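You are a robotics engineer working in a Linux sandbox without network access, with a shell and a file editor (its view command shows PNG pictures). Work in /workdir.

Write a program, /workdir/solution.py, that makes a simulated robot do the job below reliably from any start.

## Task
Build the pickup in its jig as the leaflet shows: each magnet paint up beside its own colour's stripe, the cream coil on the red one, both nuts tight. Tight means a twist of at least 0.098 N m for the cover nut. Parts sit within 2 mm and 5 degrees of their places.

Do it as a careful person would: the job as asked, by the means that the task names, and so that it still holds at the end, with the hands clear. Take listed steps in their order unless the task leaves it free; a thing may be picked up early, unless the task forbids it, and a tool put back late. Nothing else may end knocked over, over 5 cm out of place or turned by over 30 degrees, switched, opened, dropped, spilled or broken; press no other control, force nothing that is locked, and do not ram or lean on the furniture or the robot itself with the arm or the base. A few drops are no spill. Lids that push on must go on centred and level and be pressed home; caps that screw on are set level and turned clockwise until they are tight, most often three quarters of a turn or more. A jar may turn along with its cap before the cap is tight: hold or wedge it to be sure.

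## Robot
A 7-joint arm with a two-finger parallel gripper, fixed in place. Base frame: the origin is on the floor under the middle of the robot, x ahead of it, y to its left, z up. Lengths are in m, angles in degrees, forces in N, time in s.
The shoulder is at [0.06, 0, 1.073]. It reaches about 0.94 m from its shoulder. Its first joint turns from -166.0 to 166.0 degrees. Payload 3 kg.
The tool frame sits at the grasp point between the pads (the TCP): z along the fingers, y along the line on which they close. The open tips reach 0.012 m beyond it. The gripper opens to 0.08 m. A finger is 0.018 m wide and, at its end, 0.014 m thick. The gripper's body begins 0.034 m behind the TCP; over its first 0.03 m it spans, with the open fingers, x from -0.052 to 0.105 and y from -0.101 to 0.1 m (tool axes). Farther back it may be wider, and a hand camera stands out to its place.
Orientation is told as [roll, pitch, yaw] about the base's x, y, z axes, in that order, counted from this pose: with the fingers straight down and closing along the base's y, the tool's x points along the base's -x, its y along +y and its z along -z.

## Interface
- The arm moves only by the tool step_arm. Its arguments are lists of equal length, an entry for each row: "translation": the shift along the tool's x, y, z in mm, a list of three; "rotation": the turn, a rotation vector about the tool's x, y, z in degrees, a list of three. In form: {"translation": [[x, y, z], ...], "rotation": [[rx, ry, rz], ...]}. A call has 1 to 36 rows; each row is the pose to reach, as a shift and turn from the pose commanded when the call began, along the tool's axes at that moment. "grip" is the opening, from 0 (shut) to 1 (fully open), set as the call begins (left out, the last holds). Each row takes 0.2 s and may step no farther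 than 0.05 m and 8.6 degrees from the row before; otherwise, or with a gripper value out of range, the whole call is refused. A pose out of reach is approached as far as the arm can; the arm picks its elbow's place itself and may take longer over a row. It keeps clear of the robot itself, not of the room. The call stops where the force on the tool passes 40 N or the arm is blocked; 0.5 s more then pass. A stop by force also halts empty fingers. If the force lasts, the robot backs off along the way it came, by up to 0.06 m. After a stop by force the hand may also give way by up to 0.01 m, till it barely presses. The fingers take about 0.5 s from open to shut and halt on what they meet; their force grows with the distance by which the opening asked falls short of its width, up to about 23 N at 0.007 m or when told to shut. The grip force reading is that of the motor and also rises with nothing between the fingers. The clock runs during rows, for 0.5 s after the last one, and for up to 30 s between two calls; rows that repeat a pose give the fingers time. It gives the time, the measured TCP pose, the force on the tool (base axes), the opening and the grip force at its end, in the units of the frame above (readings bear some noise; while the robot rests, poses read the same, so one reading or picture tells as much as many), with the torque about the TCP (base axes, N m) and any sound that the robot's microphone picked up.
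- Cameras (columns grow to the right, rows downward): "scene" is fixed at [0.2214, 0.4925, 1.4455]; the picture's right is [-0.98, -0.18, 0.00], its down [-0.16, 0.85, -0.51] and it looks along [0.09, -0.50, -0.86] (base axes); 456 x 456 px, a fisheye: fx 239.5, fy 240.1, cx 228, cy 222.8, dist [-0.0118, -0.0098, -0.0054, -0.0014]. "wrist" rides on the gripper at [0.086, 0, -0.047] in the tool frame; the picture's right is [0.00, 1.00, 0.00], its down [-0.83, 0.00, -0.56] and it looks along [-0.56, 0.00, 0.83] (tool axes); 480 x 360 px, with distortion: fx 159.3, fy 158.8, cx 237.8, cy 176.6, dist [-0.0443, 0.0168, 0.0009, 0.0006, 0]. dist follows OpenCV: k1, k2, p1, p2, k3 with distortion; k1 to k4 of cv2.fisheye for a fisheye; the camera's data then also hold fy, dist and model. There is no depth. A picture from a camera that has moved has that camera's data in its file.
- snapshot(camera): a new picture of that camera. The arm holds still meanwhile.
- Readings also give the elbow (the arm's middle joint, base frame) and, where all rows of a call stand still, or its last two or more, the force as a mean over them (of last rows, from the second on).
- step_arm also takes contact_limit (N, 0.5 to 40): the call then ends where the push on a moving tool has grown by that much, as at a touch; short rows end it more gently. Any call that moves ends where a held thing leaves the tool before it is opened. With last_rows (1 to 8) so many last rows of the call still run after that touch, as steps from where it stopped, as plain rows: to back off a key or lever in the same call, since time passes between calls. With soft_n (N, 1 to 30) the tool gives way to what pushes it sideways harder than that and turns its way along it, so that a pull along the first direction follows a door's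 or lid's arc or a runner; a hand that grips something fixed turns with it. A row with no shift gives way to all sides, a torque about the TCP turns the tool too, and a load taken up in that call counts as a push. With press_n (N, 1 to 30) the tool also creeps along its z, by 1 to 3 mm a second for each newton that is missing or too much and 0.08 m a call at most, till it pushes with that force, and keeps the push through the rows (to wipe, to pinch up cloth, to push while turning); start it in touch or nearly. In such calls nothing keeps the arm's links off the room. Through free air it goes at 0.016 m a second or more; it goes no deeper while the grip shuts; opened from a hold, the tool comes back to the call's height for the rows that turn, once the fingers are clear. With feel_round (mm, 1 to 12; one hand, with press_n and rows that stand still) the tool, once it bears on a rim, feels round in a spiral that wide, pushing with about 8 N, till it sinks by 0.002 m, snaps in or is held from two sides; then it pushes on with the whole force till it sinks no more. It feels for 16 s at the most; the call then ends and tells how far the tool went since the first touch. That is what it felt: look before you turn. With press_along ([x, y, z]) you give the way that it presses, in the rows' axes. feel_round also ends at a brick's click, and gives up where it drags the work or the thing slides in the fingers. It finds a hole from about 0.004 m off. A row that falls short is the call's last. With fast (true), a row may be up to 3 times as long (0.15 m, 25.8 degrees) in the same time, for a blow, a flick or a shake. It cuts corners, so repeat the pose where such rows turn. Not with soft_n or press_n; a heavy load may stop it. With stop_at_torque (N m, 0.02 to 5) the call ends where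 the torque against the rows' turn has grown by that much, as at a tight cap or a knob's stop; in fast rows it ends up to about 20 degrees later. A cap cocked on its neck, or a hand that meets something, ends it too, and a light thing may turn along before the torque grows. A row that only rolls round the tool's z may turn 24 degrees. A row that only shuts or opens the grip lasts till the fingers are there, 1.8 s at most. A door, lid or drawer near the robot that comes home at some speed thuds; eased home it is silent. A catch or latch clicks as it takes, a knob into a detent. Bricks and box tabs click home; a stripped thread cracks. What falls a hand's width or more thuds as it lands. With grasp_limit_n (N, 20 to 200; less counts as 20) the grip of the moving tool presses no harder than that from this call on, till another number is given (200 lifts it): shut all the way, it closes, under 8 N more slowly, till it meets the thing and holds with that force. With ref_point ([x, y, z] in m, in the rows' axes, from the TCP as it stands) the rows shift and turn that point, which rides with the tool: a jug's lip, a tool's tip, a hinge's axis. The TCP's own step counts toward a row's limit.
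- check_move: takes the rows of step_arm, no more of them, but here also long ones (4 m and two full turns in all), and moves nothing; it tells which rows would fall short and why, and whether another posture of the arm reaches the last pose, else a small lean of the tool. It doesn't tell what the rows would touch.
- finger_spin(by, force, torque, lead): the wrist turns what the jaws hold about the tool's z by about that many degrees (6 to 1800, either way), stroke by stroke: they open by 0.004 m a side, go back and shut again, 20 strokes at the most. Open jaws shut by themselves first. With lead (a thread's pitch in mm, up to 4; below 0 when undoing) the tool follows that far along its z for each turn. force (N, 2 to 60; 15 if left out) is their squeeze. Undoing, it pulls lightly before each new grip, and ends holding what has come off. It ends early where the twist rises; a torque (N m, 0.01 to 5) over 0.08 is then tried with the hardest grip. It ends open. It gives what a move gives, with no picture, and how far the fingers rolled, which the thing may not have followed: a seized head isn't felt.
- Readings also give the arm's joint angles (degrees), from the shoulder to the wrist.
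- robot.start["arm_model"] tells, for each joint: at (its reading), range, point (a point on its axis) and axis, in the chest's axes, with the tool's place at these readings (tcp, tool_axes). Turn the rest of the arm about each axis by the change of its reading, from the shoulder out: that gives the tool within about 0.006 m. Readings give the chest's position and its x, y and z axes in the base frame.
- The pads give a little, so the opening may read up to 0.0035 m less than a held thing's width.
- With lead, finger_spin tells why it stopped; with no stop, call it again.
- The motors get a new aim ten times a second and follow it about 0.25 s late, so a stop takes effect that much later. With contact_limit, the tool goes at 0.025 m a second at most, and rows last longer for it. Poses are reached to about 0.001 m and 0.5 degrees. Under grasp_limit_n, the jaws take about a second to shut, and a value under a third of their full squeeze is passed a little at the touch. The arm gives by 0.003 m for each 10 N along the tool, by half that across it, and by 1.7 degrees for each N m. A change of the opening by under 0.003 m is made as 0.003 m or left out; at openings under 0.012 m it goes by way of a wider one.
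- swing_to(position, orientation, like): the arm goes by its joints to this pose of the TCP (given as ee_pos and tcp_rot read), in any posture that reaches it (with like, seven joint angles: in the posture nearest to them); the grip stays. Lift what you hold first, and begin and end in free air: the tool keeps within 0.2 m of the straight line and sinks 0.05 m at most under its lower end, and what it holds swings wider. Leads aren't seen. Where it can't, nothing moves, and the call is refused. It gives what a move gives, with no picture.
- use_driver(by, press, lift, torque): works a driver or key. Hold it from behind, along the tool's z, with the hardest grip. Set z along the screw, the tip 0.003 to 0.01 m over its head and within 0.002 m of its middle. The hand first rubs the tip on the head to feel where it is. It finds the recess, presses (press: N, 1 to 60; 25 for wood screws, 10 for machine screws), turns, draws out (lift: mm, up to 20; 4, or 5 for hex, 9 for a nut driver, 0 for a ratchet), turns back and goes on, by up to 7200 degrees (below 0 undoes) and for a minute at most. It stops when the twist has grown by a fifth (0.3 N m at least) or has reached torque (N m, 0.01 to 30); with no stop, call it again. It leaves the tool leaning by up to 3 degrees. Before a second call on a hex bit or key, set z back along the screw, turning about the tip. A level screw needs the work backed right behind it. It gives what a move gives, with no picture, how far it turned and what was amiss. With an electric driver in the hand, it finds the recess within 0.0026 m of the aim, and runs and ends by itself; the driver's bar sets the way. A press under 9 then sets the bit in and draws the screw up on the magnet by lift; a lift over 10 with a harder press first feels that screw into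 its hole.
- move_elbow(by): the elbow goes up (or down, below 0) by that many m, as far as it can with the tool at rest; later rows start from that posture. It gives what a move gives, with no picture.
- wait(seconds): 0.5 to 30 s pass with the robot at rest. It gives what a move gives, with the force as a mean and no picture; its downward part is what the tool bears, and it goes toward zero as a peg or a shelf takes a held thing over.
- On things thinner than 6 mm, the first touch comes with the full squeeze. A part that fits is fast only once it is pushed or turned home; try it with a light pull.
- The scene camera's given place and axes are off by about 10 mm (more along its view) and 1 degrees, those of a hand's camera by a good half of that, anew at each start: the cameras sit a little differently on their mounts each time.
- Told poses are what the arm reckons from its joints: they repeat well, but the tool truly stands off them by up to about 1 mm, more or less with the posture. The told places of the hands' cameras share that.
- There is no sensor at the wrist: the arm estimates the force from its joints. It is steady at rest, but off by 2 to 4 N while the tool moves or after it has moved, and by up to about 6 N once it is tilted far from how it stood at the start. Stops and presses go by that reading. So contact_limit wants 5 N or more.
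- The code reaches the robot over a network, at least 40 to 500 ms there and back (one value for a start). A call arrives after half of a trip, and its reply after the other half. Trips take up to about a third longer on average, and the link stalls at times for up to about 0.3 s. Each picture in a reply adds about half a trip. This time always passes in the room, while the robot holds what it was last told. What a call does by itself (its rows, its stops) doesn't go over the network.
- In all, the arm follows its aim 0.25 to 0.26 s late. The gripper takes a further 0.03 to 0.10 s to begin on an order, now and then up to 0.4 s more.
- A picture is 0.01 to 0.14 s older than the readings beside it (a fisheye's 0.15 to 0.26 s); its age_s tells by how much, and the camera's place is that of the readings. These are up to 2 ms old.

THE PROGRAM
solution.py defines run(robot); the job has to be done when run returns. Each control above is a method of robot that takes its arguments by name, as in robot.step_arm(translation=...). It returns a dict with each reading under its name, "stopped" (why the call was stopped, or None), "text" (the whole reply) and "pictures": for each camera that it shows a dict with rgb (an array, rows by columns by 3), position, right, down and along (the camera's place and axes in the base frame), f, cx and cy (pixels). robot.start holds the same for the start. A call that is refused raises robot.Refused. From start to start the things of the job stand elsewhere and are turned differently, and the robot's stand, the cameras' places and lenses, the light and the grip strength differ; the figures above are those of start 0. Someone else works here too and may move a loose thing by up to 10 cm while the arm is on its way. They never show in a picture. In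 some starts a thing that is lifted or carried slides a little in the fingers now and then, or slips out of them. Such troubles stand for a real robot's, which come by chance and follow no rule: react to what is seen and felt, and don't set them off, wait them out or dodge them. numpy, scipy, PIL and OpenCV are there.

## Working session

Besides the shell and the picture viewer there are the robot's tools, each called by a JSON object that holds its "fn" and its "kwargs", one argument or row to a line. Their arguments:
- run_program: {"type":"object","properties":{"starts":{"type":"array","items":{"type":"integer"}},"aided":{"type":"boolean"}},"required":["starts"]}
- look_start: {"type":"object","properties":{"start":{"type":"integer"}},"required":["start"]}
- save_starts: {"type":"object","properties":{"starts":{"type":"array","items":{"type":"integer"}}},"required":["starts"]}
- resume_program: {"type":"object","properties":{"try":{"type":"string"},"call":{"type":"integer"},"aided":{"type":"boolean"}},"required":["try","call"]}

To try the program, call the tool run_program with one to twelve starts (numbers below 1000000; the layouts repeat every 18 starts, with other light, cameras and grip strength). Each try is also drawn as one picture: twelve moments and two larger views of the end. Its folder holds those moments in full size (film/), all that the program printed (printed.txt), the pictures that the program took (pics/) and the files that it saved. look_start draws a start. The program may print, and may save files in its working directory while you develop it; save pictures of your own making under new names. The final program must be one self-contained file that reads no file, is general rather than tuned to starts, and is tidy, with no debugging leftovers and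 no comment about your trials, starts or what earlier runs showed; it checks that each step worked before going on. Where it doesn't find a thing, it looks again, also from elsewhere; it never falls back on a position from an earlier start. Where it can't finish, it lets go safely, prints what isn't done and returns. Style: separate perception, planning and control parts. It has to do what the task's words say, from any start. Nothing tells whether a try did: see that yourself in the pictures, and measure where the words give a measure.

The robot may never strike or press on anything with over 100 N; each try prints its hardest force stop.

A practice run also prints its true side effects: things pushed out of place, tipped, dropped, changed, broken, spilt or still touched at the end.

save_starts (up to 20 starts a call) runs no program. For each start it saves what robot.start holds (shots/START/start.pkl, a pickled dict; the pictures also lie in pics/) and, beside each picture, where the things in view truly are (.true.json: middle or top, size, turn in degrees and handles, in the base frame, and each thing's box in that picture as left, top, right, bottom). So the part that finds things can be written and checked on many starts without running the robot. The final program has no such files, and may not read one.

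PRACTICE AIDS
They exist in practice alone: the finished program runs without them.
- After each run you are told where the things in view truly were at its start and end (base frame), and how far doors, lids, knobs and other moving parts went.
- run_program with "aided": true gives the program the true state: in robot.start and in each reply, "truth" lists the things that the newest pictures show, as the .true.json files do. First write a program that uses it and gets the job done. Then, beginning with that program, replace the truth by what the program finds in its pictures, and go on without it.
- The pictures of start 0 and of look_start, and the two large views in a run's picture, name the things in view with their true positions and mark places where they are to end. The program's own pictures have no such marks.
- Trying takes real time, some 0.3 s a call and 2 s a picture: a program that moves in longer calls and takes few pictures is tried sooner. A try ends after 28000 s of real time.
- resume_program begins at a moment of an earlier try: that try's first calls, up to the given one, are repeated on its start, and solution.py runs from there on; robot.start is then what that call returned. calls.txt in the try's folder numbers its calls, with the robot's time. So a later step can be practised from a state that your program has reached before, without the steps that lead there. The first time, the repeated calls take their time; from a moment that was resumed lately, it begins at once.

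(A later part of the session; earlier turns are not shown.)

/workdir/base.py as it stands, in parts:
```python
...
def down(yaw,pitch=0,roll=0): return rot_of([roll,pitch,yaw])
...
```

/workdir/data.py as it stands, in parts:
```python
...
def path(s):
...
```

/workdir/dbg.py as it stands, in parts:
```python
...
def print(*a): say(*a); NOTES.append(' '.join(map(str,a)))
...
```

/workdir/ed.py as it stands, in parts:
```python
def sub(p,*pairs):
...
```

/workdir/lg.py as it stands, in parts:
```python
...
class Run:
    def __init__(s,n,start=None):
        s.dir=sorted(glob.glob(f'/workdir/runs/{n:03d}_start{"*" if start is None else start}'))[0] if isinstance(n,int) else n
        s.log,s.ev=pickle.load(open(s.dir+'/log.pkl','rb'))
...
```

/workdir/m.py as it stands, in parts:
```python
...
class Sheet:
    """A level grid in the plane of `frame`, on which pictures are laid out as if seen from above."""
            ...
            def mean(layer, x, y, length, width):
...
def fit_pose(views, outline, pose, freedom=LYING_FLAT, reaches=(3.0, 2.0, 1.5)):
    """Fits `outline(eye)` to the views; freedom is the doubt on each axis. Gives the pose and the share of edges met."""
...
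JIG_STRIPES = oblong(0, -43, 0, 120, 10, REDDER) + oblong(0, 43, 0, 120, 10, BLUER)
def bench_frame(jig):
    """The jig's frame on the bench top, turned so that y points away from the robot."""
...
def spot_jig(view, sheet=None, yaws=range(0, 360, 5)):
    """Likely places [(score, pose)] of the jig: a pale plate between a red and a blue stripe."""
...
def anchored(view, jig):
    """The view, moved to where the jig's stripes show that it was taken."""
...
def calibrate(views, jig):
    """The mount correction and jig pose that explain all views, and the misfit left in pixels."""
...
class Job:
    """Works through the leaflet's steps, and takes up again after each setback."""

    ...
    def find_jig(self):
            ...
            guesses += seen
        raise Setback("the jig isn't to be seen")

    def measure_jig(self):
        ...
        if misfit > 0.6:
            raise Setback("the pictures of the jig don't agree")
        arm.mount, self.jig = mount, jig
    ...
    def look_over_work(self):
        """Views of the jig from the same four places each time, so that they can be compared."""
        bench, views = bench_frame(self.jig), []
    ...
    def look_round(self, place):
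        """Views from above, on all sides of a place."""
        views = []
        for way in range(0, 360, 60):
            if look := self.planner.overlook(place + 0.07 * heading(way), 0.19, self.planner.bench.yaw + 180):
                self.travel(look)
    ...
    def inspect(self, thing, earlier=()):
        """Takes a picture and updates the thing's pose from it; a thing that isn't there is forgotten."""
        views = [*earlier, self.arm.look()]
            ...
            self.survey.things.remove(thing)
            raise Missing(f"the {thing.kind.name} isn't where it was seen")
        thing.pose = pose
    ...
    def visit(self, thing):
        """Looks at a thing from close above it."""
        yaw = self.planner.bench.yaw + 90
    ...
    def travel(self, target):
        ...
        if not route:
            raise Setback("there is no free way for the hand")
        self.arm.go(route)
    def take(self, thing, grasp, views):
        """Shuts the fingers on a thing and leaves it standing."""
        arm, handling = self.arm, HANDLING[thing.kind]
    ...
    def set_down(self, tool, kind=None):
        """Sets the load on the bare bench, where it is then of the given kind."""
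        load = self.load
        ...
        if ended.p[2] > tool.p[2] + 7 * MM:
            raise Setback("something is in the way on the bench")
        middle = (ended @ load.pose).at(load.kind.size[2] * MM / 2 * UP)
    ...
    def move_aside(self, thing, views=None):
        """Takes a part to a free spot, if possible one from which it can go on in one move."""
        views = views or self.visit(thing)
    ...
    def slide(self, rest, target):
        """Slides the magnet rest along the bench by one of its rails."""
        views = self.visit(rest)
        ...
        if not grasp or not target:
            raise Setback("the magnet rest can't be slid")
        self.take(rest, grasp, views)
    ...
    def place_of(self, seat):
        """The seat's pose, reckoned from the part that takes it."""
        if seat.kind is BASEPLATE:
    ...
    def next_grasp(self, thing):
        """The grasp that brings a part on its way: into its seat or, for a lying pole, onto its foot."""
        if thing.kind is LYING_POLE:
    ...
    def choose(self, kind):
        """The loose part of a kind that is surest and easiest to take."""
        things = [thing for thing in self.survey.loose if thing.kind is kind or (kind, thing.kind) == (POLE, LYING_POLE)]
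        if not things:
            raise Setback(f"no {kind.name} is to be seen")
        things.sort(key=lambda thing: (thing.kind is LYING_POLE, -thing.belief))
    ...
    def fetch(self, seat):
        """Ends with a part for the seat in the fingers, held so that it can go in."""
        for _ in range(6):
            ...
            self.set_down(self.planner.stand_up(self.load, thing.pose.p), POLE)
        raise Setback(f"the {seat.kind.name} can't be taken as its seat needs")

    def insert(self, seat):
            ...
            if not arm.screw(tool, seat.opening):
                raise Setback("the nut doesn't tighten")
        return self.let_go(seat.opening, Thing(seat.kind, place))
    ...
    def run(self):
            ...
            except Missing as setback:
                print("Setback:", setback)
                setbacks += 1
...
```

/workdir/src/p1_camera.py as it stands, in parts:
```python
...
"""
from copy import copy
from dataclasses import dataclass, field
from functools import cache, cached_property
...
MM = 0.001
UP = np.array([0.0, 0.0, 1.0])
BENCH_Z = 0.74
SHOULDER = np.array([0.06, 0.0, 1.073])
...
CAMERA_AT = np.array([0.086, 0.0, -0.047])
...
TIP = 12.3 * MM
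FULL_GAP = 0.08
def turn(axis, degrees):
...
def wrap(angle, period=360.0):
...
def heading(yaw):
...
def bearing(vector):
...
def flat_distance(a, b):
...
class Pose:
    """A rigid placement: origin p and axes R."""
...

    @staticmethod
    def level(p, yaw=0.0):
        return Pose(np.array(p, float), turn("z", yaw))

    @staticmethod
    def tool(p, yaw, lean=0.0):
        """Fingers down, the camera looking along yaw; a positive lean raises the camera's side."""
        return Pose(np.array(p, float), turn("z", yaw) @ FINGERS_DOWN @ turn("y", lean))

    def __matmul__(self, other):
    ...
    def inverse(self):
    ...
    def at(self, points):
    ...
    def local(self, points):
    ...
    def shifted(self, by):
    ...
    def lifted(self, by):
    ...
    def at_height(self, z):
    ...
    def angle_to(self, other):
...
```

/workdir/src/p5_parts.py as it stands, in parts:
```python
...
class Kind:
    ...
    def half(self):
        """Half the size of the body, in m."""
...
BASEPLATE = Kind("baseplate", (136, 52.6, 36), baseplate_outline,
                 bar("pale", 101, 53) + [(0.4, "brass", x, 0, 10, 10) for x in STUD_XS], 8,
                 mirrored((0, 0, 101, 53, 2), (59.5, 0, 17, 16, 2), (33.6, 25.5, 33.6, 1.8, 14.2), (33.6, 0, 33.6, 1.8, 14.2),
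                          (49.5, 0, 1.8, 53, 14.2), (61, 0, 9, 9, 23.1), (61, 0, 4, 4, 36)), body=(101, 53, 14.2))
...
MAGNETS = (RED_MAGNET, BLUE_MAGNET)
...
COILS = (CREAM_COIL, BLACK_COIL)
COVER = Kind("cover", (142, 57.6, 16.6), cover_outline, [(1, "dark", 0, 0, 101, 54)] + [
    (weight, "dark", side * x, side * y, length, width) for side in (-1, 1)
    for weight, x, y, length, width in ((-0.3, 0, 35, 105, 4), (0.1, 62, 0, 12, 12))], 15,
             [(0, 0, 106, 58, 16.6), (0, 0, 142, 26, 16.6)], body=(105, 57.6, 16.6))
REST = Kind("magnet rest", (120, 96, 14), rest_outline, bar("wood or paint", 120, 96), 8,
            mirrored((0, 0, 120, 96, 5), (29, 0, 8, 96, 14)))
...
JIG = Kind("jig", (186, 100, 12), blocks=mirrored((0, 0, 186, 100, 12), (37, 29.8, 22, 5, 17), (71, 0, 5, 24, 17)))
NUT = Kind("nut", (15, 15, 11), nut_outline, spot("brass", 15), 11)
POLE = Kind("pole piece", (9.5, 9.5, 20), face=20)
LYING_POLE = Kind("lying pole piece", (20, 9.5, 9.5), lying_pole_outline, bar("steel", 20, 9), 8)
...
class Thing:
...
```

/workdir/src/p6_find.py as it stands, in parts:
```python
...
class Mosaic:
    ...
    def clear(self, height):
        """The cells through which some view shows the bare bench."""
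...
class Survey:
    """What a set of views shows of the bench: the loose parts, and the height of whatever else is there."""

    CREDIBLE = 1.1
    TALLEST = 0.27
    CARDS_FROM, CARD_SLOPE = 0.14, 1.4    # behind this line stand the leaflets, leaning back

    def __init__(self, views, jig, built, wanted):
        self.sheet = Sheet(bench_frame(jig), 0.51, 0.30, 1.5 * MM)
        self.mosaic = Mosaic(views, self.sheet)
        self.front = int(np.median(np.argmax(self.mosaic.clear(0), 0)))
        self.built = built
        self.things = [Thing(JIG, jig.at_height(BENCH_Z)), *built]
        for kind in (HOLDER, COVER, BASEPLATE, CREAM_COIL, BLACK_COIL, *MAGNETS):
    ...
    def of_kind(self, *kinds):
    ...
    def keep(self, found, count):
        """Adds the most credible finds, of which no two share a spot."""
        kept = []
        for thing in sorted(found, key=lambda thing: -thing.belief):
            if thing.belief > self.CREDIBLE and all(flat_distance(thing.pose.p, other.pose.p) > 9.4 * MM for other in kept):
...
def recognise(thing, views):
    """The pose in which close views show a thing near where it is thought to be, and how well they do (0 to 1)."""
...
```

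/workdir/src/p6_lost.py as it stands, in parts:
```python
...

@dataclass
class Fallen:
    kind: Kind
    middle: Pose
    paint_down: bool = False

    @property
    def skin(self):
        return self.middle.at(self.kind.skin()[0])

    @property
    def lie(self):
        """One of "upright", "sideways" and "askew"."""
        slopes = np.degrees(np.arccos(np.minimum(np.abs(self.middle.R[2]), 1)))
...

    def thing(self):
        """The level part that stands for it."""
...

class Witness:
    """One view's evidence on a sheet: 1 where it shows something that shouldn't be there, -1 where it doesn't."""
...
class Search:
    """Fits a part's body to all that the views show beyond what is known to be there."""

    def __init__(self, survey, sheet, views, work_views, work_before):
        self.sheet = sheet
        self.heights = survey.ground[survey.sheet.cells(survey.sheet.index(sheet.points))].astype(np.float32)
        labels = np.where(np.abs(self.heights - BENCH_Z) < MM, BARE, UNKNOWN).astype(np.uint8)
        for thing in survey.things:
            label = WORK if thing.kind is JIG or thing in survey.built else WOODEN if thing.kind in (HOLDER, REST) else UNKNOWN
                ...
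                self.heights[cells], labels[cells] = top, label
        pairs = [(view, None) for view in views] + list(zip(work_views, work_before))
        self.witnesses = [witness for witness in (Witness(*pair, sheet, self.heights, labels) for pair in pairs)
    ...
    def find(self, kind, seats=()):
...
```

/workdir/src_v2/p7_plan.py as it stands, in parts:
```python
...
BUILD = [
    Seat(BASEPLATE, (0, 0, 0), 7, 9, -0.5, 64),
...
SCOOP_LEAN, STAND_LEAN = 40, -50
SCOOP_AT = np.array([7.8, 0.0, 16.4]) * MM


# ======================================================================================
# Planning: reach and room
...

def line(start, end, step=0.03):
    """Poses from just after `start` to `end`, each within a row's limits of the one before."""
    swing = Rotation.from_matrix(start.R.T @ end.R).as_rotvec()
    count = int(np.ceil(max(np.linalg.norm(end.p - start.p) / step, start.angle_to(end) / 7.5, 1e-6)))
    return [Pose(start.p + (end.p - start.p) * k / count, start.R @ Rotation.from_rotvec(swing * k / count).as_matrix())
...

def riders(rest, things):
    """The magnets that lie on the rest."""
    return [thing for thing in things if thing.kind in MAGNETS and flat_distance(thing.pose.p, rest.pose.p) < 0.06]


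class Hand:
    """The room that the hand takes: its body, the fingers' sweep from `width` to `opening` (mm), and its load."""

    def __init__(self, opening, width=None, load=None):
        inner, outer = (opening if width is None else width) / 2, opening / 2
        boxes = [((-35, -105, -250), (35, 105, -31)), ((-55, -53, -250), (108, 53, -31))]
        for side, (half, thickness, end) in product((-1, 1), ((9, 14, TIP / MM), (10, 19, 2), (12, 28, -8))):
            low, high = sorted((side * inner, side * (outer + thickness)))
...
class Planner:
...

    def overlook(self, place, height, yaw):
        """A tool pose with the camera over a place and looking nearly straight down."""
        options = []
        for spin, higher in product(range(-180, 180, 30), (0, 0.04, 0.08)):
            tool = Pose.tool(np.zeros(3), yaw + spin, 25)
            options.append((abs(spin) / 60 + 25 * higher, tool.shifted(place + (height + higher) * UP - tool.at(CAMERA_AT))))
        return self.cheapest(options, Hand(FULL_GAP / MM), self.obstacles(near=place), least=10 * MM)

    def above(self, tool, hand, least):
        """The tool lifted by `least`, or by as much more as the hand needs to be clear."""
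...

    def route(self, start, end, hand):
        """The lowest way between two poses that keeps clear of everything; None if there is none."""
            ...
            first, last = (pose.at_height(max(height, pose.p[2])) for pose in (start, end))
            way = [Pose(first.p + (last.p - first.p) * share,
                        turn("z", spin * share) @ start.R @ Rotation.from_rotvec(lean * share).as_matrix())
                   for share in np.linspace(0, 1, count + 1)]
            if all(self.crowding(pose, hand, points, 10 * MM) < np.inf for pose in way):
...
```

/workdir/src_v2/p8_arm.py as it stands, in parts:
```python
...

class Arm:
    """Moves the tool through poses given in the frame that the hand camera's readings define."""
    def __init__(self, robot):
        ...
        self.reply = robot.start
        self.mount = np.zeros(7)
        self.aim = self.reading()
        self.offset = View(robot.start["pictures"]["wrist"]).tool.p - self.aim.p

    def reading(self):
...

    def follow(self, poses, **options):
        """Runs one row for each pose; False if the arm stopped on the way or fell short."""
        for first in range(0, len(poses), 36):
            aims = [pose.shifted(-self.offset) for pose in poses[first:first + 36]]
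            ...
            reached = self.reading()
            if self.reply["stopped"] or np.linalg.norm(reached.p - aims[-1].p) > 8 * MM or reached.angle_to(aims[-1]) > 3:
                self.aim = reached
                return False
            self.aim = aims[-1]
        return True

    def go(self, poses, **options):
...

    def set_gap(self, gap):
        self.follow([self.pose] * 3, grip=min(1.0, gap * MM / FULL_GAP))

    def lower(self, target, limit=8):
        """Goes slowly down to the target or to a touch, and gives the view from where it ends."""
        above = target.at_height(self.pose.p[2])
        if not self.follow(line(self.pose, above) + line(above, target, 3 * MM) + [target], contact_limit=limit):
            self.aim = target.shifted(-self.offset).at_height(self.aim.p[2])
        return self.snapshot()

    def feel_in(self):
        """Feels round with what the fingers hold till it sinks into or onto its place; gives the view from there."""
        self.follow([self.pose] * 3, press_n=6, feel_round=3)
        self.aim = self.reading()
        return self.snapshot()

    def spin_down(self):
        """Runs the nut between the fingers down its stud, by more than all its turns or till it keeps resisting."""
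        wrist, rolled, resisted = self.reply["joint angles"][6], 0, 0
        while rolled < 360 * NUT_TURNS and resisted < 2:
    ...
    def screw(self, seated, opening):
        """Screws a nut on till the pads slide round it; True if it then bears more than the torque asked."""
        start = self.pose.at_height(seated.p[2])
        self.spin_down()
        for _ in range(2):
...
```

```bash
cd /workdir; python3 - <<'E'
from ed import sub
sub('p7_plan.py','''def line(start, end, step=0.03):''','''def reachable(tool, spare=3 * MM):
    """The pose, drawn in towards the shoulder as far as the arm needs."""
    while reach_left(tool) < spare:
        tool = tool.shifted(MM * (SHOULDER - tool.p) / np.linalg.norm(SHOULDER - tool.p))
    return tool


def line(start, end, step=0.03):''',
'start.angle_to(end) / 7.5','start.angle_to(end) / 8.2',
'''            way = [Pose(first.p + (last.p - first.p) * share,
                        turn("z", spin * share) @ start.R @ Rotation.from_rotvec(lean * share).as_matrix())
''','''            way = [reachable(Pose(first.p + (last.p - first.p) * share,
                                  turn("z", spin * share) @ start.R @ Rotation.from_rotvec(lean * share).as_matrix()))
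''',
'''SCOOP_AT = np.array([7.8, 0.0, 16.4]) * MM
''','''SCOOP_AT = np.array([7.8, 0.0, 16.4]) * MM
# A magnet is turned over in the same way, by one end; it then pivots on this point of the pads, in the tool's frame.
PAD_CORNER = np.array([-6.5, 0.0, 9.5]) * MM
''',
'''    def route(self, start, end, hand):''','''    def rough_grasp(self, fallen):
        """A nearly upright grasp on a fallen part: the tool's pose, and the part's width and the fingers' opening (mm)."""
        kind, points, options = fallen.kind, self.obstacles(near=fallen.middle.p), []
        step = {"upright": 30, "sideways": 90}.get(fallen.lie, 180) if kind.round else 180
        for spin, along in product(range(0, 360, step), (0, -5, 5) if kind.small else (0, -14, 14, -28, 28)):
            frame = Pose.level(fallen.middle.p, fallen.yaw + spin) @ Pose.level([along * MM, 0, 0])
            x, y, z = frame.local(fallen.skin).T / MM
            y, z = y[np.abs(x) < 9], z[np.abs(x) < 9]
            width, flank = np.ptp(y), min(z[y < y.min() + 0.5].max(), z[y > y.max() - 0.5].max())
            for depth, play, lean in product((7, 4.5, 2.8), (12, 7, 4), (0, 18, 36)):
                tool = Pose.tool(frame.at(np.array([0, y.min() + width / 2, flank - depth]) * MM), frame.yaw, lean)
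                tool = tool.at_height(max(tool.p[2], BENCH_Z + 1.5 * MM)).shifted(-TIP * tool.R[:, 2])
                cost = abs(along) * MM / kind.half[0] + 3 / depth + 10 / play + lean / 15 + (step == 90 and spin % 180 > 0)
                options.append((cost + strain(tool), tool, width, width + play))
        return next((grasp for cost, *grasp in sorted(options, key=lambda option: option[0]) if cost < np.inf
                     and grasp[2] * MM < FULL_GAP and self.crowding(grasp[0], Hand(grasp[2], grasp[1]), points) < np.inf), None)

    @staticmethod
    def rough_load(fallen, tool):
        """What stands for a roughly held part when it is set down: flattest way, or tipped over if it is a lying nut."""
        body = tool.local(fallen.skin)
        tips = np.array([(x, 0, TIP + MM) for x in (-9 * MM, 9 * MM)])
        leans = [55] if fallen.kind is NUT and fallen.lie == "sideways" else range(-15, 46, 5)
        held = min((Pose.tool(np.zeros(3), 0, lean) for lean in leans),
                   key=lambda pose: np.ptp(pose.at(body)[:, 2]) + 0.02 * MM * pose.tilt)
        foot = np.r_[held.at(body.mean(0))[:2], held.at(np.vstack([body, tips]))[:, 2].min()]
        return Thing(fallen.kind, held.shifted(-foot).inverse())

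    def drag(self, fallen):
        """The tool's pose with the shut fingertips on a fallen part, and the shift that draws it free or lays it flat."""
        skin, points = fallen.skin, self.obstacles(near=fallen.middle.p)
        options = []
        for yaw, ahead, aside in product(range(0, 360, 30), (0, -5, 5), (0, -9, 9)):
            tool = Pose.tool(fallen.middle.p + (ahead * heading(yaw) + aside * heading(yaw + 90)) * MM, yaw)
            under = skin[(np.abs(tool.local(skin))[:, :2] < (9 * MM, 14 * MM)).all(1)]
            options.append(((abs(ahead) + abs(aside)) / 10, tool.at_height(under[:, 2].max() + TIP)))
        barriers = KDTree(self.obstacles()[:, :2][~((BENCH_Z < (z := self.obstacles()[:, 2])) & (z < skin[:, 2].min() + 2 * MM))])
        spins = range(0, 360, 30) if fallen.lie != "sideways" or fallen.kind.round else (-90, 90)
        way = max((heading(fallen.yaw + spin) for spin in spins), key=lambda way: sum(
            np.minimum(barriers.query((skin + by * way)[:, :2])[0], 0.015).mean() for by in (0.01, 0.02, 0.03)))
        return self.cheapest(options, Hand(0), points, 0.5 * MM), 0.03 * way

    def end_grasp(self, magnet):
        """The leaning grasp from which a magnet can be turned over."""
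        held = Pose.tool(np.zeros(3), 0, SCOOP_LEAN)
        held = held.shifted(np.array([-38, 0, 5.3]) * MM - held.at(PAD_CORNER))
        return self.best_grasp(magnet, [(0, Pose.level([0, 0, 0], yaw) @ held) for yaw in (0, 180)])

    def somersault(self, magnet):
        """The tool's poses that stand a magnet, held by one end, on the other and lay it down on its back; and that place."""
        def holding(spot, angle, lean, radius):
            tool = Pose.tool(np.zeros(3), spot.yaw, lean)
            corner = np.array([-48 - radius * np.cos(np.radians(angle)), 0, radius * np.sin(np.radians(angle))]) * MM
            return tool.shifted(spot.at(corner) - tool.at(PAD_CORNER))

        points, hand = self.obstacles(), Hand(36, 22)
        for spot in self.free_spots(magnet.kind, magnet.pose.p, range(0, 360, 45))[:600]:
            poses = [holding(spot, 95, lean, 106) for lean in np.linspace(SCOOP_LEAN, -55, 13)]
            poses += [holding(spot, 95, -55, radius) for radius in np.linspace(102, 84.5, 7)]
            poses += [holding(spot, angle, lean, 84.5) for angle, lean in np.linspace((95, -55), (170, -10), 26)]
            if all(strain(pose) < 0.5 and self.crowding(pose, hand, points, 4 * MM) < np.inf for pose in poses[::-3]):
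                return poses, spot
        return None

    def route(self, start, end, hand):''')
sub('p8_arm.py','''class Arm:''','''class Astray(Setback):
    """A part isn't in the fingers or in its seat, but somewhere near `place`."""

    def __init__(self, message, kind, place):
        super().__init__(message)
        self.kind, self.place = kind, place


class Arm:''',
'''        self.mount = np.zeros(7)
''','''        self.mount = np.zeros(7)
        self.load = None    # the part in the fingers, in the tool's frame
        self.load_gap = 0.0
''',
'''    def follow(self, poses, **options):
        """Runs one row for each pose; False if the arm stopped on the way or fell short."""
''','''    def look_from(self, pose):
        self.move(reachable(pose, 12 * MM))
        return self.look()

    def follow(self, poses, **options):
        """Runs rows through the poses; False if the arm stopped on the way or fell short."""
        poses = [self.pose, *map(reachable, poses)]
        poses = [pose for start, end in zip(poses, poses[1:]) for pose in line(start, end, 0.045)]
''',
'''            if self.reply["stopped"] or np.linalg.norm(reached.p - aims[-1].p) > 8 * MM or reached.angle_to(aims[-1]) > 3:
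                self.aim = reached
                return False
            self.aim = aims[-1]
        return True
''','''            arrived = not self.reply["stopped"] and np.linalg.norm(reached.p - aims[-1].p) < 8 * MM
            arrived = arrived and reached.angle_to(aims[-1]) < 3
            self.aim = aims[-1] if arrived else reached
            self.check_load()
            if not arrived:
                return False
        return True

    def check_load(self):
        if self.load and (self.gap < self.load_gap - 4 or "left the tool" in (self.reply["stopped"] or "")):
            load, self.load = self.load, None
            raise Astray(f"the {load.kind.name} has slipped from the fingers", load.kind, self.pose.at(load.pose.p))
''',
'''    def set_gap(self, gap):
        self.follow([self.pose] * 3, grip=min(1.0, gap * MM / FULL_GAP))
''','''    def set_gap(self, gap):
        self.load = None
        self.follow([self.pose] * 3, grip=min(1.0, gap * MM / FULL_GAP))

    def grip(self, tool, opening, widths, name):
        """Goes down round a part and shuts the fingers on it; gives the tool's pose as it then is."""
        self.follow([tool.at_height(self.pose.p[2])] * 3, grip=opening * MM / FULL_GAP)
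        if self.lower(tool).tool.p[2] > tool.p[2] + 2 * MM:
            raise Setback(f"the fingers met something over the {name}")
        self.set_gap(0)
        if not widths[0] < self.gap < widths[1]:
            raise Setback(f"the fingers shut to {self.gap:.0f} mm on the {name}")
        self.load_gap = self.gap
        return self.snapshot().tool
''',
'''        start = self.pose.at_height(seated.p[2])
        self.spin_down()''','''        start, self.load = self.pose.at_height(seated.p[2]), None
        self.spin_down()''')
sub('p6_find.py','''    def __init__(self, views, jig, built, wanted):
''','''    def __init__(self, views, jig, built, wanted, phantoms=()):
''','''        self.built = built
''','''        self.built, self.phantoms = built, phantoms
''','''        """Adds the most credible finds, of which no two share a spot."""
        kept = []
''','''        """Adds the most credible finds, of which no two share a spot; faint ones that proved false stay out."""
        kept = []
        found = [thing for thing in found if thing.belief > self.CERTAIN or not any(
            thing.kind is other.kind and flat_distance(thing.pose.p, other.pose.p) < 6 * MM for other in self.phantoms)]
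''','    CREDIBLE = 1.1\n','    CREDIBLE, CERTAIN = 1.1, 1.7\n')
sub('p6_lost.py','''    def __init__(self, survey, sheet, views, work_views, work_before):
''','''    def __init__(self, survey, sheet, views, work_views, record):
''','for thing in survey.things:','for thing in survey.things + record.strays:','zip(work_views, work_before)','zip(work_views, record.views)',
'''class Witness:''','''@dataclass
class Record:
    """Views of the jig from a time when the work was in order, and the loose parts that stood on it then."""
    views: list
    strays: list


class Witness:''')
E
cat > src/p9_job.py <<'E'


# ======================================================================================
# Control: getting to know the bench
# ======================================================================================

HIGH_Z = BENCH_Z + 0.31
OPEN_HAND = Hand(FULL_GAP / MM)

# Tool poses round the jig that show the camera's mount: ahead and aside (m), height (m), turn and lean.
CALIBRATION_LOOKS = [(0, 0, 0.14, 0, 0), (0.05, 0, 0.085, 0, 22), (0.03, 0, 0.06, 0, 0), (-0.005, 0, 0.085, 0, -22),
                     (0.05, 0, 0.065, -90, 0), (0.02, 0, 0.1, -45, 0), (0.02, 0, 0.1, 45, 0), (0.05, 0, 0.065, 90, 0),
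                     (0, 0.12, 0.145, 0, 0), (0, -0.1, 0.145, 0, 0)]
# Tool places in the bench's frame from which all of the bench is seen.
SURVEY_LOOKS = ([(x, y, 0.157) for x, way in ((-0.34, 1), (-0.14, -1), (0.06, 1), (0.25, -1))
                 for y in (-0.15, -0.01, 0.12)[::way]]
                + [(0.25, -0.15, 0.3), (0.44, -0.1, 0.3), (0.42, 0.2, 0.3), (0.25, 0.15, 0.3), (0.05, 0.04, 0.3)])
# Camera places in the bench's frame from which the work in the jig is checked.
WORK_LOOKS = [(0.03, -0.05, 0.175), (-0.08, -0.04, 0.175), (-0.08, 0.04, 0.175), (0.03, 0.05, 0.175)]


class Scout:
    """Takes the hand camera round, and keeps what is known of the bench."""

    def __init__(self, robot):
        self.arm = Arm(robot)
        self.built = []
        self.phantoms = []    # finds that a closer look didn't bear out
        self.jig = self.survey = self.planner = self.record = None

    def travel(self, target):
        route = target and self.planner.route(self.arm.pose, target, Hand(self.arm.gap, load=self.arm.load))
        if not route:
            raise Setback("there is no free way for the hand")
        self.arm.go(route)

    def straighten_arm(self):
        """Brings the elbow back to the top, from where it drifts as the wrist turns."""
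        arm, bench = self.arm, self.planner.bench
        self.travel(Pose.tool(bench.at([0, -0.05, 0.157]), bench.yaw + 90))
        arm.move(arm.pose.at_height(HIGH_Z))
        arm.reach_out(arm.pose)
        arm.move(arm.pose.at_height(BENCH_Z + 0.157))

    def find_jig(self):
        arm, tried = self.arm, []
        guesses = spot_jig(arm.snapshot()) + spot_jig(arm.snapshot("scene"))
        for _ in range(8):
            guesses = [(score, pose) for score, pose in guesses if 0.3 < flat_distance(pose.p, SHOULDER) < 0.85
                       and all(flat_distance(pose.p, place) > 0.1 for place in tried)]
            tried.append(max(guesses, key=lambda guess: guess[0])[1].p if guesses
                         else SHOULDER + 0.6 * heading(45 * len(tried)))
            way = bearing(tried[-1] - SHOULDER)
            arm.reach_out(Pose.tool(tried[-1] - 0.1 * heading(way), way).at_height(HIGH_Z))
            arm.set_gap(FULL_GAP / MM)
            view = arm.look()
            seen = spot_jig(view)
            score, jig = seen[0]
            jig, met = fit_pose([view], lambda eye: JIG_STRIPES, jig, (10, 10, 0, 0, 0, 5), (5, 3, 2))
            if met > 0.5 and score + met > 1.05:
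                return jig
            guesses += seen
        raise Setback("the jig isn't to be seen")

    def measure_jig(self):
        arm, jig = self.arm, self.find_jig()
        ahead, views = bench_frame(jig).yaw + 90, []
        arm.move(Pose.tool(jig.p, ahead).at_height(HIGH_Z))
        for forward, aside, height, spin, lean in CALIBRATION_LOOKS:
            place = jig.p + forward * heading(ahead + spin) + aside * heading(ahead + 90) + height * UP
            views.append(arm.look_from(Pose.tool(place, ahead + spin, lean)))
        mount, jig, misfit = calibrate(views, jig)
        if misfit > 0.6:
            raise Setback("the pictures of the jig don't agree")
        arm.mount, self.jig = mount, jig

    def look_over_bench(self, wanted):
        """Surveys the bench for the wanted kinds of parts; gives the views of the bench and of the jig."""
        bench = bench_frame(self.jig)
        if self.planner:
            self.straighten_arm()
        views = [self.arm.look_from(Pose.tool(bench.at(place), bench.yaw + 90)) for place in SURVEY_LOOKS]
        work_views = self.look_over_work()
        self.survey = Survey(views + work_views, self.jig, self.built, wanted, self.phantoms)
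        self.planner = Planner(self.survey)
        self.record = self.record or Record(work_views, self.strays())
        return views, work_views

    def look_over_work(self):
        """Views of the jig from the same four places each time, so that they can be compared."""
        arm, bench = self.arm, bench_frame(self.jig)
        tool = Pose.tool(np.zeros(3), bench.yaw + 180, 25)
        looks = [tool.shifted(bench.at(place) - tool.at(CAMERA_AT)) for place in WORK_LOOKS]
        if self.planner:
            self.travel(reachable(looks[0], 12 * MM))
        return [arm.look_from(look) for look in looks]

    def look_round(self, place):
        """Views from above, on all sides of a place."""
        views = []
        for way in range(0, 360, 60):
            if look := self.planner.overlook(place.copy() + 0.07 * heading(way), self.planner.bench.yaw + 180):
                self.travel(look)
                views.append(self.arm.look())
        return views

    def strays(self):
        """The loose parts on the jig."""
        return [thing for thing in self.survey.loose if (np.abs(self.jig.local(thing.pose.p))[:2] < JIG.half[:2]).all()]

    def inspect(self, thing, earlier=()):
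        """Takes a picture and updates the thing's pose from it; a thing that isn't there is forgotten."""
        views = [*earlier, self.arm.look()]
        pose, shown = recognise(thing, views)
        if shown < (0.35 if thing.kind.small else 0.45):
            self.survey.things.remove(thing)
            self.phantoms.append(thing)
            raise Missing(f"the {thing.kind.name} isn't where it was seen")
        thing.pose = pose
        return views

    def visit(self, thing):
        """Looks at a thing from close above it."""
        yaw = self.planner.bench.yaw + 90
        if grasp := self.planner.any_grasp(thing):
            yaw = (thing.pose @ grasp).yaw
        self.travel(self.planner.viewpoint(thing, yaw))
        return self.inspect(thing)

    def search(self, kind, place, seats=()):
        """Looks for a fallen part round a place and on the jig."""
        sheet = Sheet(Pose.level(place).at_height(BENCH_Z), 0.2, 0.2, MM)
        views = self.look_round(sheet.frame.p)
        work_views = self.look_over_work() if flat_distance(place, self.jig.p) < 0.24 else []
        return Search(self.survey, sheet, views, work_views, self.record).find(kind, seats)


# ======================================================================================
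# Control: handling the parts
# ======================================================================================

class Handler(Scout):
    """Takes parts up and sets them down."""

    def take(self, thing, grasp, views):
        """Shuts the fingers on a thing and leaves it standing."""
        handling = HANDLING[thing.kind]
        over = max(thing.top - (thing.pose @ grasp).p[2] + TIP, 0) + 14 * MM
        self.travel(self.planner.above(thing.pose @ grasp, OPEN_HAND, over))
        self.inspect(thing, views)
        tool = self.arm.grip(thing.pose @ grasp, handling.opening, (handling.width - 3.5, handling.width + 2), thing.kind.name)
        self.survey.things.remove(thing)
        return tool

    def lift(self, load):
        self.arm.load = load
        self.arm.move(self.arm.pose.lifted(12 * MM), step=4 * MM)

    def pick(self, thing, grasp, views):
        self.lift(Thing(thing.kind, centred(self.take(thing, grasp, views).inverse() @ thing.pose, thing.kind)))

    def let_go(self, opening):
        """Opens the fingers and draws the hand up."""
        self.arm.set_gap(opening)
        self.arm.move(self.planner.above(self.arm.pose, OPEN_HAND, 30 * MM), step=0.01)
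        self.arm.set_gap(FULL_GAP / MM)

    def set_down(self, tool, kind=None):
        """Sets the load on the bare bench, where it is then of the given kind."""
        arm, load = self.arm, self.arm.load
        self.travel(tool and tool.lifted(12 * MM))
        arm.look()
        ended = arm.lower(tool.lifted(-0.5 * MM), 6).tool
        if ended.p[2] > tool.p[2] + 12 * MM:
            raise Setback("something is in the way on the bench")
        middle = (ended @ load.pose).at(load.kind.half[2] * UP)
        self.survey.things.append(Thing(kind or load.kind, Pose.level(middle, (ended @ load.pose).yaw).at_height(BENCH_Z), 3.0))
        self.let_go(arm.gap + 12)

    def slide(self, rest, target):
        """Slides the magnet rest along the bench by one of its rails."""
        arm, views = self.arm, self.visit(rest)
        grasp = self.planner.any_grasp(rest)
        if not grasp or not target:
            raise Setback("the magnet rest can't be slid")
        self.take(rest, grasp, views)
        start = arm.pose
        end = start.shifted(target.p - rest.pose.p)
        arm.follow([start.lifted(2 * MM), *line(start.lifted(2 * MM), end.lifted(2 * MM), 4 * MM), end], contact_limit=20)
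        for thing in [*riders(rest, self.survey.loose), rest]:
            thing.pose = thing.pose.shifted((arm.pose.p - start.p) * (1, 1, 0))
        self.survey.things.append(rest)
        self.let_go(HANDLING[REST].opening)

    def touch(self, tool):
        """Lowers the shut fingertips onto something; tells how far over the given pose they meet it, in mm."""
        self.travel(self.planner.above(tool, OPEN_HAND, 20 * MM))
        self.arm.look()
        self.arm.set_gap(0)
        return (self.arm.lower(tool.lifted(-2.5 * MM), 6).tool.p[2] - tool.p[2]) / MM

    def drag(self, fallen):
        """Draws a fallen part along under the fingertips; gives the place where it then is."""
        tool, shift = self.planner.drag(fallen)
        if not tool:
            raise Setback(f"the hand can't get at the {fallen.kind.name}")
        self.touch(tool)
        self.arm.follow(line(self.arm.pose, self.arm.pose.shifted(shift), 2 * MM), press_n=7)
        self.arm.aim = self.arm.reading()
        self.let_go(0)
        return fallen.middle.p + shift

    def lift_off(self, fallen):
        """Brings a fallen part to a free spot, or failing that a little way on; gives the place where it then is."""
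        grasp = self.planner.rough_grasp(fallen)
        if not grasp:
            return self.drag(fallen)
        tool, width, opening = grasp
        self.travel(self.planner.above(tool, OPEN_HAND, fallen.skin[:, 2].max() + TIP + 14 * MM - tool.p[2]))
        self.arm.look()
        tool = self.arm.grip(tool, opening, (min(width, fallen.kind.half.min() / MM), opening), fallen.kind.name)
        self.lift(self.planner.rough_load(fallen, tool))
        self.set_down(self.planner.put_down(self.arm.load, fallen.middle.p))
        return self.survey.things.pop().pose.p

    def turn_over(self, fallen):
        """Turns a magnet that lies paint down end over end; gives the place where it then is."""
        magnet = fallen.thing()
        grasp, plan = self.planner.end_grasp(magnet), self.planner.somersault(magnet)
        if not grasp or not plan:
            return self.lift_off(fallen)
        (poses, spot), tool = plan, magnet.pose @ grasp
        self.travel(self.planner.above(tool, OPEN_HAND, 20 * MM))
        self.arm.look()
        self.lift(Thing(magnet.kind, self.arm.grip(tool, 34, (18, 24), magnet.kind.name).inverse() @ magnet.pose))
        self.travel(poses[0])
        self.arm.go(poses)
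        self.let_go(36)
        return spot.p


# ======================================================================================
# Control: the job
# ======================================================================================

class Job(Handler):
    """Works through the leaflet's steps, and takes up again after each setback."""

    PATIENCE = 6    # setbacks in a row

    def __init__(self, robot):
        super().__init__(robot)
        self.todo = list(BUILD)
        self.rest_home = None    # where the magnet rest stood, while it is slid away from there

    # ---- getting a part into the fingers

    def seat_for(self, thing):
        return next(seat for seat in self.todo if seat.kind is thing.kind.part)

    def next_grasp(self, thing):
        """The grasp that brings a part on its way: into its seat or, for a lying pole, onto its foot."""
        if thing.kind is LYING_POLE:
            return self.planner.scoop(thing)
        seat = self.seat_for(thing)
        return self.planner.fitting_grasp(thing, seat, self.jig @ Pose.level(np.array(seat.at) * MM))

    def move_aside(self, thing, views=None):
        """Takes a part to a free spot, if possible one from which it can go on in one move."""
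        views = views or self.visit(thing)
        grasp = self.planner.any_grasp(thing)
        if not grasp:
            return self.make_room(thing)
        self.pick(thing, grasp, views)
        self.set_down(self.planner.put_down(self.arm.load, thing.pose.p, self.next_grasp))

    def make_room(self, thing):
        rests = [rest for rest in self.survey.of_kind(REST) if riders(rest, [thing])]
        if blocker := self.planner.blocker(thing):
            self.move_aside(blocker)
        elif rests:
            self.rest_home = self.rest_home or rests[0].pose
            self.slide(rests[0], self.planner.slide(rests[0]))
        else:
            self.survey.things.remove(thing)
            self.retrieve(thing.kind.part, self.lift_off(Fallen.like(thing)))

    def clear_jig(self):
        for _ in range(12):
            if strays := self.strays():
                self.move_aside(max(strays, key=lambda thing: (bool(self.planner.any_grasp(thing)), thing.belief)))
        if self.record.strays:
            self.record = Record(self.look_over_work(), self.strays())

    def choose(self, kind):
        """The loose part of a kind that is surest and easiest to take."""
        things = [thing for thing in self.survey.loose if thing.kind.part is kind]
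        if not things:
            raise Missing(f"no {kind.name} is to be seen")
        things.sort(key=lambda thing: (thing.kind is LYING_POLE, -thing.belief))
        return next((thing for thing in things if self.next_grasp(thing)), things[0])

    def fetch(self, seat):
        """Ends with a part for the seat in the fingers, held so that it can go in."""
        for _ in range(6):
            thing = self.choose(seat.kind)
            views = self.visit(thing)
            grasp = self.next_grasp(thing)
            if not grasp:
                self.move_aside(thing, views)
                continue
            self.pick(thing, grasp, views)
            if thing.kind is seat.kind:
                return
            self.set_down(self.planner.stand_up(self.arm.load, thing.pose.p), POLE)
        raise Setback(f"the {seat.kind.name} can't be taken as its seat needs")

    # ---- putting it in

    def place_of(self, seat):
        """The seat's pose, reckoned from the part that takes it."""
        place = (self.built[0].pose if self.built else self.jig) @ Pose.level(np.array(seat.at) * MM)
        if seat.kind is POLE:
            coil = min((thing for thing in self.built if thing.kind in COILS), key=lambda c: flat_distance(c.pose.p, place.p))
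            return coil.pose @ Pose.level([seat.at[0] * MM, 0, 0])
        return place

    def insert(self, seat):
        arm = self.arm
        tool = self.planner.tool_at(self.place_of(seat), seat.kind, arm.load.pose.inverse())
        self.travel(tool.lifted(seat.hover * MM))
        view = arm.look()
        tool = tool.shifted((view.tool.p - anchored(view, self.jig).tool.p) * (1, 1, 0))
        ended = arm.lower(tool.lifted(seat.release * MM), 12 if seat.kind is POLE else 8).tool
        highest = tool.p[2] + (max(seat.release, 0) + {POLE: 3, NUT: 7}.get(seat.kind, 2)) * MM
        if ended.p[2] > highest and arm.feel_in().tool.p[2] > highest:
            raise Setback(f"the {seat.kind.name} stops short of its seat")
        if seat.kind is NUT and not arm.screw(tool, seat.opening):
            raise Astray("the nut doesn't tighten", NUT, tool.p)
        self.let_go(seat.opening)

    def feels_seated(self, seat):
        """Whether the fingertips meet the part at the height that it has in its seat."""
        thing = Thing(seat.kind, self.place_of(seat))
        high = self.touch(self.planner.probe(thing))
        self.let_go(0)
        return -1.5 < high < 2.5

    def tick_off(self, seat, views):
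        """Enters a part as built, and measures the parts that take the next ones."""
        self.todo.remove(seat)
        self.built.append(Thing(seat.kind, self.place_of(seat)))
        self.survey.things.append(self.built[-1])
        self.record = Record(views, self.strays())
        if not any(thing.kind in (POLE, COVER) for thing in self.built[:-1]) or seat.kind is POLE:
            remeasure(self.built, [anchored(view, self.jig) for view in views])

    def do_step(self):
        seat = self.todo[0]
        if abs(self.arm.reply["joint angles"][2]) > 30:
            self.straighten_arm()
        self.clear_jig()
        self.fetch(seat)
        self.insert(seat)
        place = self.place_of(seat)
        if not self.feels_seated(seat):
            raise Astray(f"the {seat.kind.name} isn't felt in its seat", seat.kind, place.p)
        views = self.look_over_work()
        if not seat.kind.small and not seated_pose(Thing(seat.kind, place), [anchored(view, self.jig) for view in views]):
            raise Astray(f"the {seat.kind.name} isn't seen in its seat", seat.kind, place.p)
        self.tick_off(seat, views)

    # ---- after a setback

    def open_seats(self, kind):
        """The seats whose turn it is, if they are for that kind; a nut can't drop into its seat."""
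        return [seat for seat in self.todo if seat.kind is kind is self.todo[0].kind and kind is not NUT]

    def retrieve(self, kind, place):
        """Finds a part near a place and, unless it is in a seat, gets it to lie properly on the bench."""
        for _ in range(6):
            seats = self.open_seats(kind)
            fallen = self.search(kind, place, [self.place_of(seat) for seat in seats])
            if not fallen:
                return
            seat = next((seat for seat in seats if fallen.is_at(self.place_of(seat))), None)
            if seat and self.feels_seated(seat):
                return self.tick_off(seat, self.look_over_work())
            if not fallen.on_bench or (kind is NUT and fallen.lie == "sideways"):
                place = self.lift_off(fallen)
            elif kind is not POLE and fallen.lie == "sideways":
                place = self.drag(fallen)
            elif fallen.paint_down:
                place = self.turn_over(fallen)
            else:
                return self.survey.things.append(fallen.thing())

    def lacking(self):
        """The kinds of which fewer parts are known than are still needed."""
        known, needed = [thing.kind.part for thing in self.survey.loose], [seat.kind for seat in self.todo]
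        return [kind for kind in dict.fromkeys(needed) if known.count(kind) < needed.count(kind)]

    def take_stock(self):
        """Surveys the bench, and searches all of it for the parts that the survey lacks."""
        views, work_views = self.look_over_bench([seat.kind for seat in self.todo])
        for kind in self.lacking():
            seats = [self.place_of(seat) for seat in self.open_seats(kind)]
            if fallen := Search(self.survey, self.survey.sheet, views, work_views, self.record).find(kind, seats):
                self.retrieve(kind, fallen.middle.p)

    def free_hand(self):
        arm = self.arm
        if arm.load:
            arm.move(arm.pose.lifted(0.02), step=5 * MM)
            self.set_down(self.planner.put_down(arm.load, arm.pose.p))
        elif self.planner:
            self.let_go(max(arm.gap + 6, 20))

    def recover(self, setback):
        """Gets hand and bench back into a known state."""
        if isinstance(setback, Missing) and not self.lacking():
            return
        self.free_hand()
        if not self.jig:
            self.measure_jig()
        if isinstance(setback, Astray):
            self.retrieve(setback.kind.part, setback.place)
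        self.take_stock()

    # ---- the whole job

    def put_rest_back(self):
        if self.rest_home and not any(seat.kind in MAGNETS for seat in self.todo):
            for rest in self.survey.of_kind(REST):
                self.slide(rest, self.rest_home)
                self.rest_home = None

    def leave(self):
        """Lets go of anything that is still held, on what is under it, and takes the hand clear."""
        arm = self.arm
        with suppress(Setback, arm.robot.Refused):
            self.free_hand()
        with suppress(Setback, arm.robot.Refused):
            if arm.load:
                arm.lower(arm.pose.lifted(BENCH_Z - arm.pose.at(arm.load.pose.p)[2]), 6)
                arm.set_gap(arm.gap + 12)
        arm.follow(line(arm.pose, arm.pose.at_height(HIGH_Z)))

    def run(self):
        setback, in_a_row = Setback("nothing is known yet"), 0
        while self.todo and in_a_row < self.PATIENCE:
            try:
                if setback:
                    self.recover(setback)
                setback = None
                self.put_rest_back()
                if self.todo:
                    self.do_step()
                in_a_row = 0
            except (Setback, self.arm.robot.Refused) as trouble:
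                print("Setback:", trouble)
                setback, in_a_row = trouble, in_a_row + 1
        self.leave()
        print("Not done: " + ", ".join(seat.kind.name for seat in self.todo) if self.todo else "The pickup is built.")
        if self.rest_home:
            print("Not done: the magnet rest isn't back in its place.")


def run(robot):
    Job(robot).run()
E
python3 - <<'E'
import sys; sys.path.insert(0,'/workdir')
from ed import sub
sub('p1_camera.py','from copy import copy\n','from contextlib import suppress\nfrom copy import copy\n')
sub('p9_job.py','place.copy() + 0.07','place + 0.07',
'''        if not any(thing.kind in (POLE, COVER) for thing in self.built[:-1]) or seat.kind is POLE:
            remeasure(self.built, [anchored(view, self.jig) for view in views])
''','''        takers = {POLE: [BASEPLATE], COVER: [], NUT: []}.get(seat.kind, [BASEPLATE, *COILS])
        views = [anchored(view, self.jig) for view in views]
        for thing in self.built:
            if thing.kind in takers:
                thing.pose = seated_pose(thing, views) or thing.pose
''')
sub('p5_parts.py','''    @property
    def solid(self):''','''    @property
    def part(self):
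        """The kind of part that it is, however it lies."""
        return POLE if self is LYING_POLE else self

    @property
    def solid(self):''')
open('/workdir/src/p6_find.py','a').write('''

def seated_pose(thing, views):
    """The pose in which the views show a large part in its seat; None if they don't."""
    outline = studs_outline if thing.kind is BASEPLATE else thing.kind.outline
    pose, met = fit_pose(views, outline, thing.pose, (3, 3, 0, 0, 0, 3), (5, 3, 2, 1.5))
    near = flat_distance(pose.p, thing.pose.p) < 2 * MM and pose.angle_to(thing.pose) < 3
    return pose if near and met > (0.2 if thing.kind is COVER else 0.45) else None
''')
sub('p6_lost.py','''    @property
    def skin(self):
        return self.middle''','''    @staticmethod
    def like(thing):
        """The same for a part that is known."""
        middle = thing.pose.lifted(thing.kind.half[2])
        return Fallen(POLE, Pose(middle.p, middle.R @ turn("y", 90))) if thing.kind is LYING_POLE else Fallen(thing.kind, middle)

    @property
    def skin(self):
        return self.middle''',
'''    def thing(self):''','''    def is_at(self, seat):
        """Whether it may have dropped into a seat; of a pole in its hole too little shows to tell how it stands."""
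        off = flat_distance(self.middle.p, seat.p)
        if self.kind.small:
            return off < 6 * MM
        return off < 2.5 * MM and abs(wrap(self.yaw - seat.yaw, 180)) < 4 and self.lie == "upright" and not self.paint_down

    def thing(self):''')
sub('p7_plan.py','''    def overlook(self, place, height, yaw):
        """A tool pose with the camera over a place and looking nearly straight down."""
        options = []
        for spin, higher in product(range(-180, 180, 30), (0, 0.04, 0.08)):
            tool = Pose.tool(np.zeros(3), yaw + spin, 25)
            options.append((abs(spin) / 60 + 25 * higher, tool.shifted(place + (height + higher) * UP - tool.at(CAMERA_AT))))
''','''    def overlook(self, place, yaw):
        """A tool pose with the camera over a place and looking nearly straight down."""
        options = []
        for spin, height in product(range(-180, 180, 30), (0.16, 0.2, 0.24)):
            tool = Pose.tool(np.zeros(3), yaw + spin, 25)
            options.append((abs(spin) / 60 + 25 * height, tool.shifted(place + height * UP - tool.at(CAMERA_AT))))
''','''    def above(self, tool, hand, least):''','''    def probe(self, thing):
        """The tool's pose with the shut fingertips on the middle of a seated part."""
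        tool = min((Pose.tool(thing.pose.p, thing.pose.yaw + spin) for spin in (0, 180)), key=strain)
        if thing.kind is NUT:
            tool = Pose.tool(tool.p, self.bench.yaw + 180)
        points = np.vstack([self.obstacles(near=tool.p), thing.pose.at(thing.kind.tops)])
        under = points[(np.abs(tool.local(points))[:, :2] < (9 * MM, 14 * MM)).all(1)]
        return tool.at_height(under[:, 2].max() + TIP)

    def above(self, tool, hand, least):''',
'''def riders(rest, things):
    """The magnets that lie on the rest."""
    return [thing for thing in things if thing.kind in MAGNETS and flat_distance(thing.pose.p, rest.pose.p) < 0.06]
''','''def riders(rest, things):
    """The magnets that lie on the rest."""
    return [thing for thing in things if thing.kind in MAGNETS and flat_distance(thing.pose.p, rest.pose.p) < 0.06]


def centred(pose, kind):
    """A part's pose in the tool's frame, once the pads have squared it between them."""
    middle, axes = pose.at(kind.half[2] * UP), pose.R
    if not kind.round:
        axes = Rotation.align_vectors([[0, np.sign(axes[1, 1]), 0]], [axes[:, 1]])[0].as_matrix() @ axes
    return Pose(middle * (1, 0, 1) - axes @ (kind.half[2] * UP), axes)
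''','''        tool = min((Pose.tool(thing.pose.p, thing.pose.yaw + spin) for spin in (0, 180)), key=strain)
        if thing.kind is NUT:
            tool = Pose.tool(tool.p, self.bench.yaw + 180)
''','''        tool = Pose.tool(thing.pose.p, self.bench.yaw + 180)
''')
E
sh mk.sh; python3 -c "import m"; python3 - <<'E'
import sys; sys.path.insert(0,'/workdir')
from lg import *
r=Run(25,6); b=bench_frame(r.jig); print(b.yaw,r.jig.yaw)
for i,p in enumerate(r.log):
    if p['tag']=='check/look_over_work' and p['step']==5: v=r.view(i); print(b.local(v.camera.p),b.local(v.tool.p))
E
```

```text
-44.984248052101094 -44.984248052101094
[ 0.073 -0.058  0.168] [ 0.012 -0.055  0.096]
[-0.058 -0.057  0.169] [-0.119 -0.054  0.097]
[-0.056  0.053  0.168] [-0.117  0.056  0.096]
[0.074 0.05  0.168] [0.013 0.054 0.096]
```

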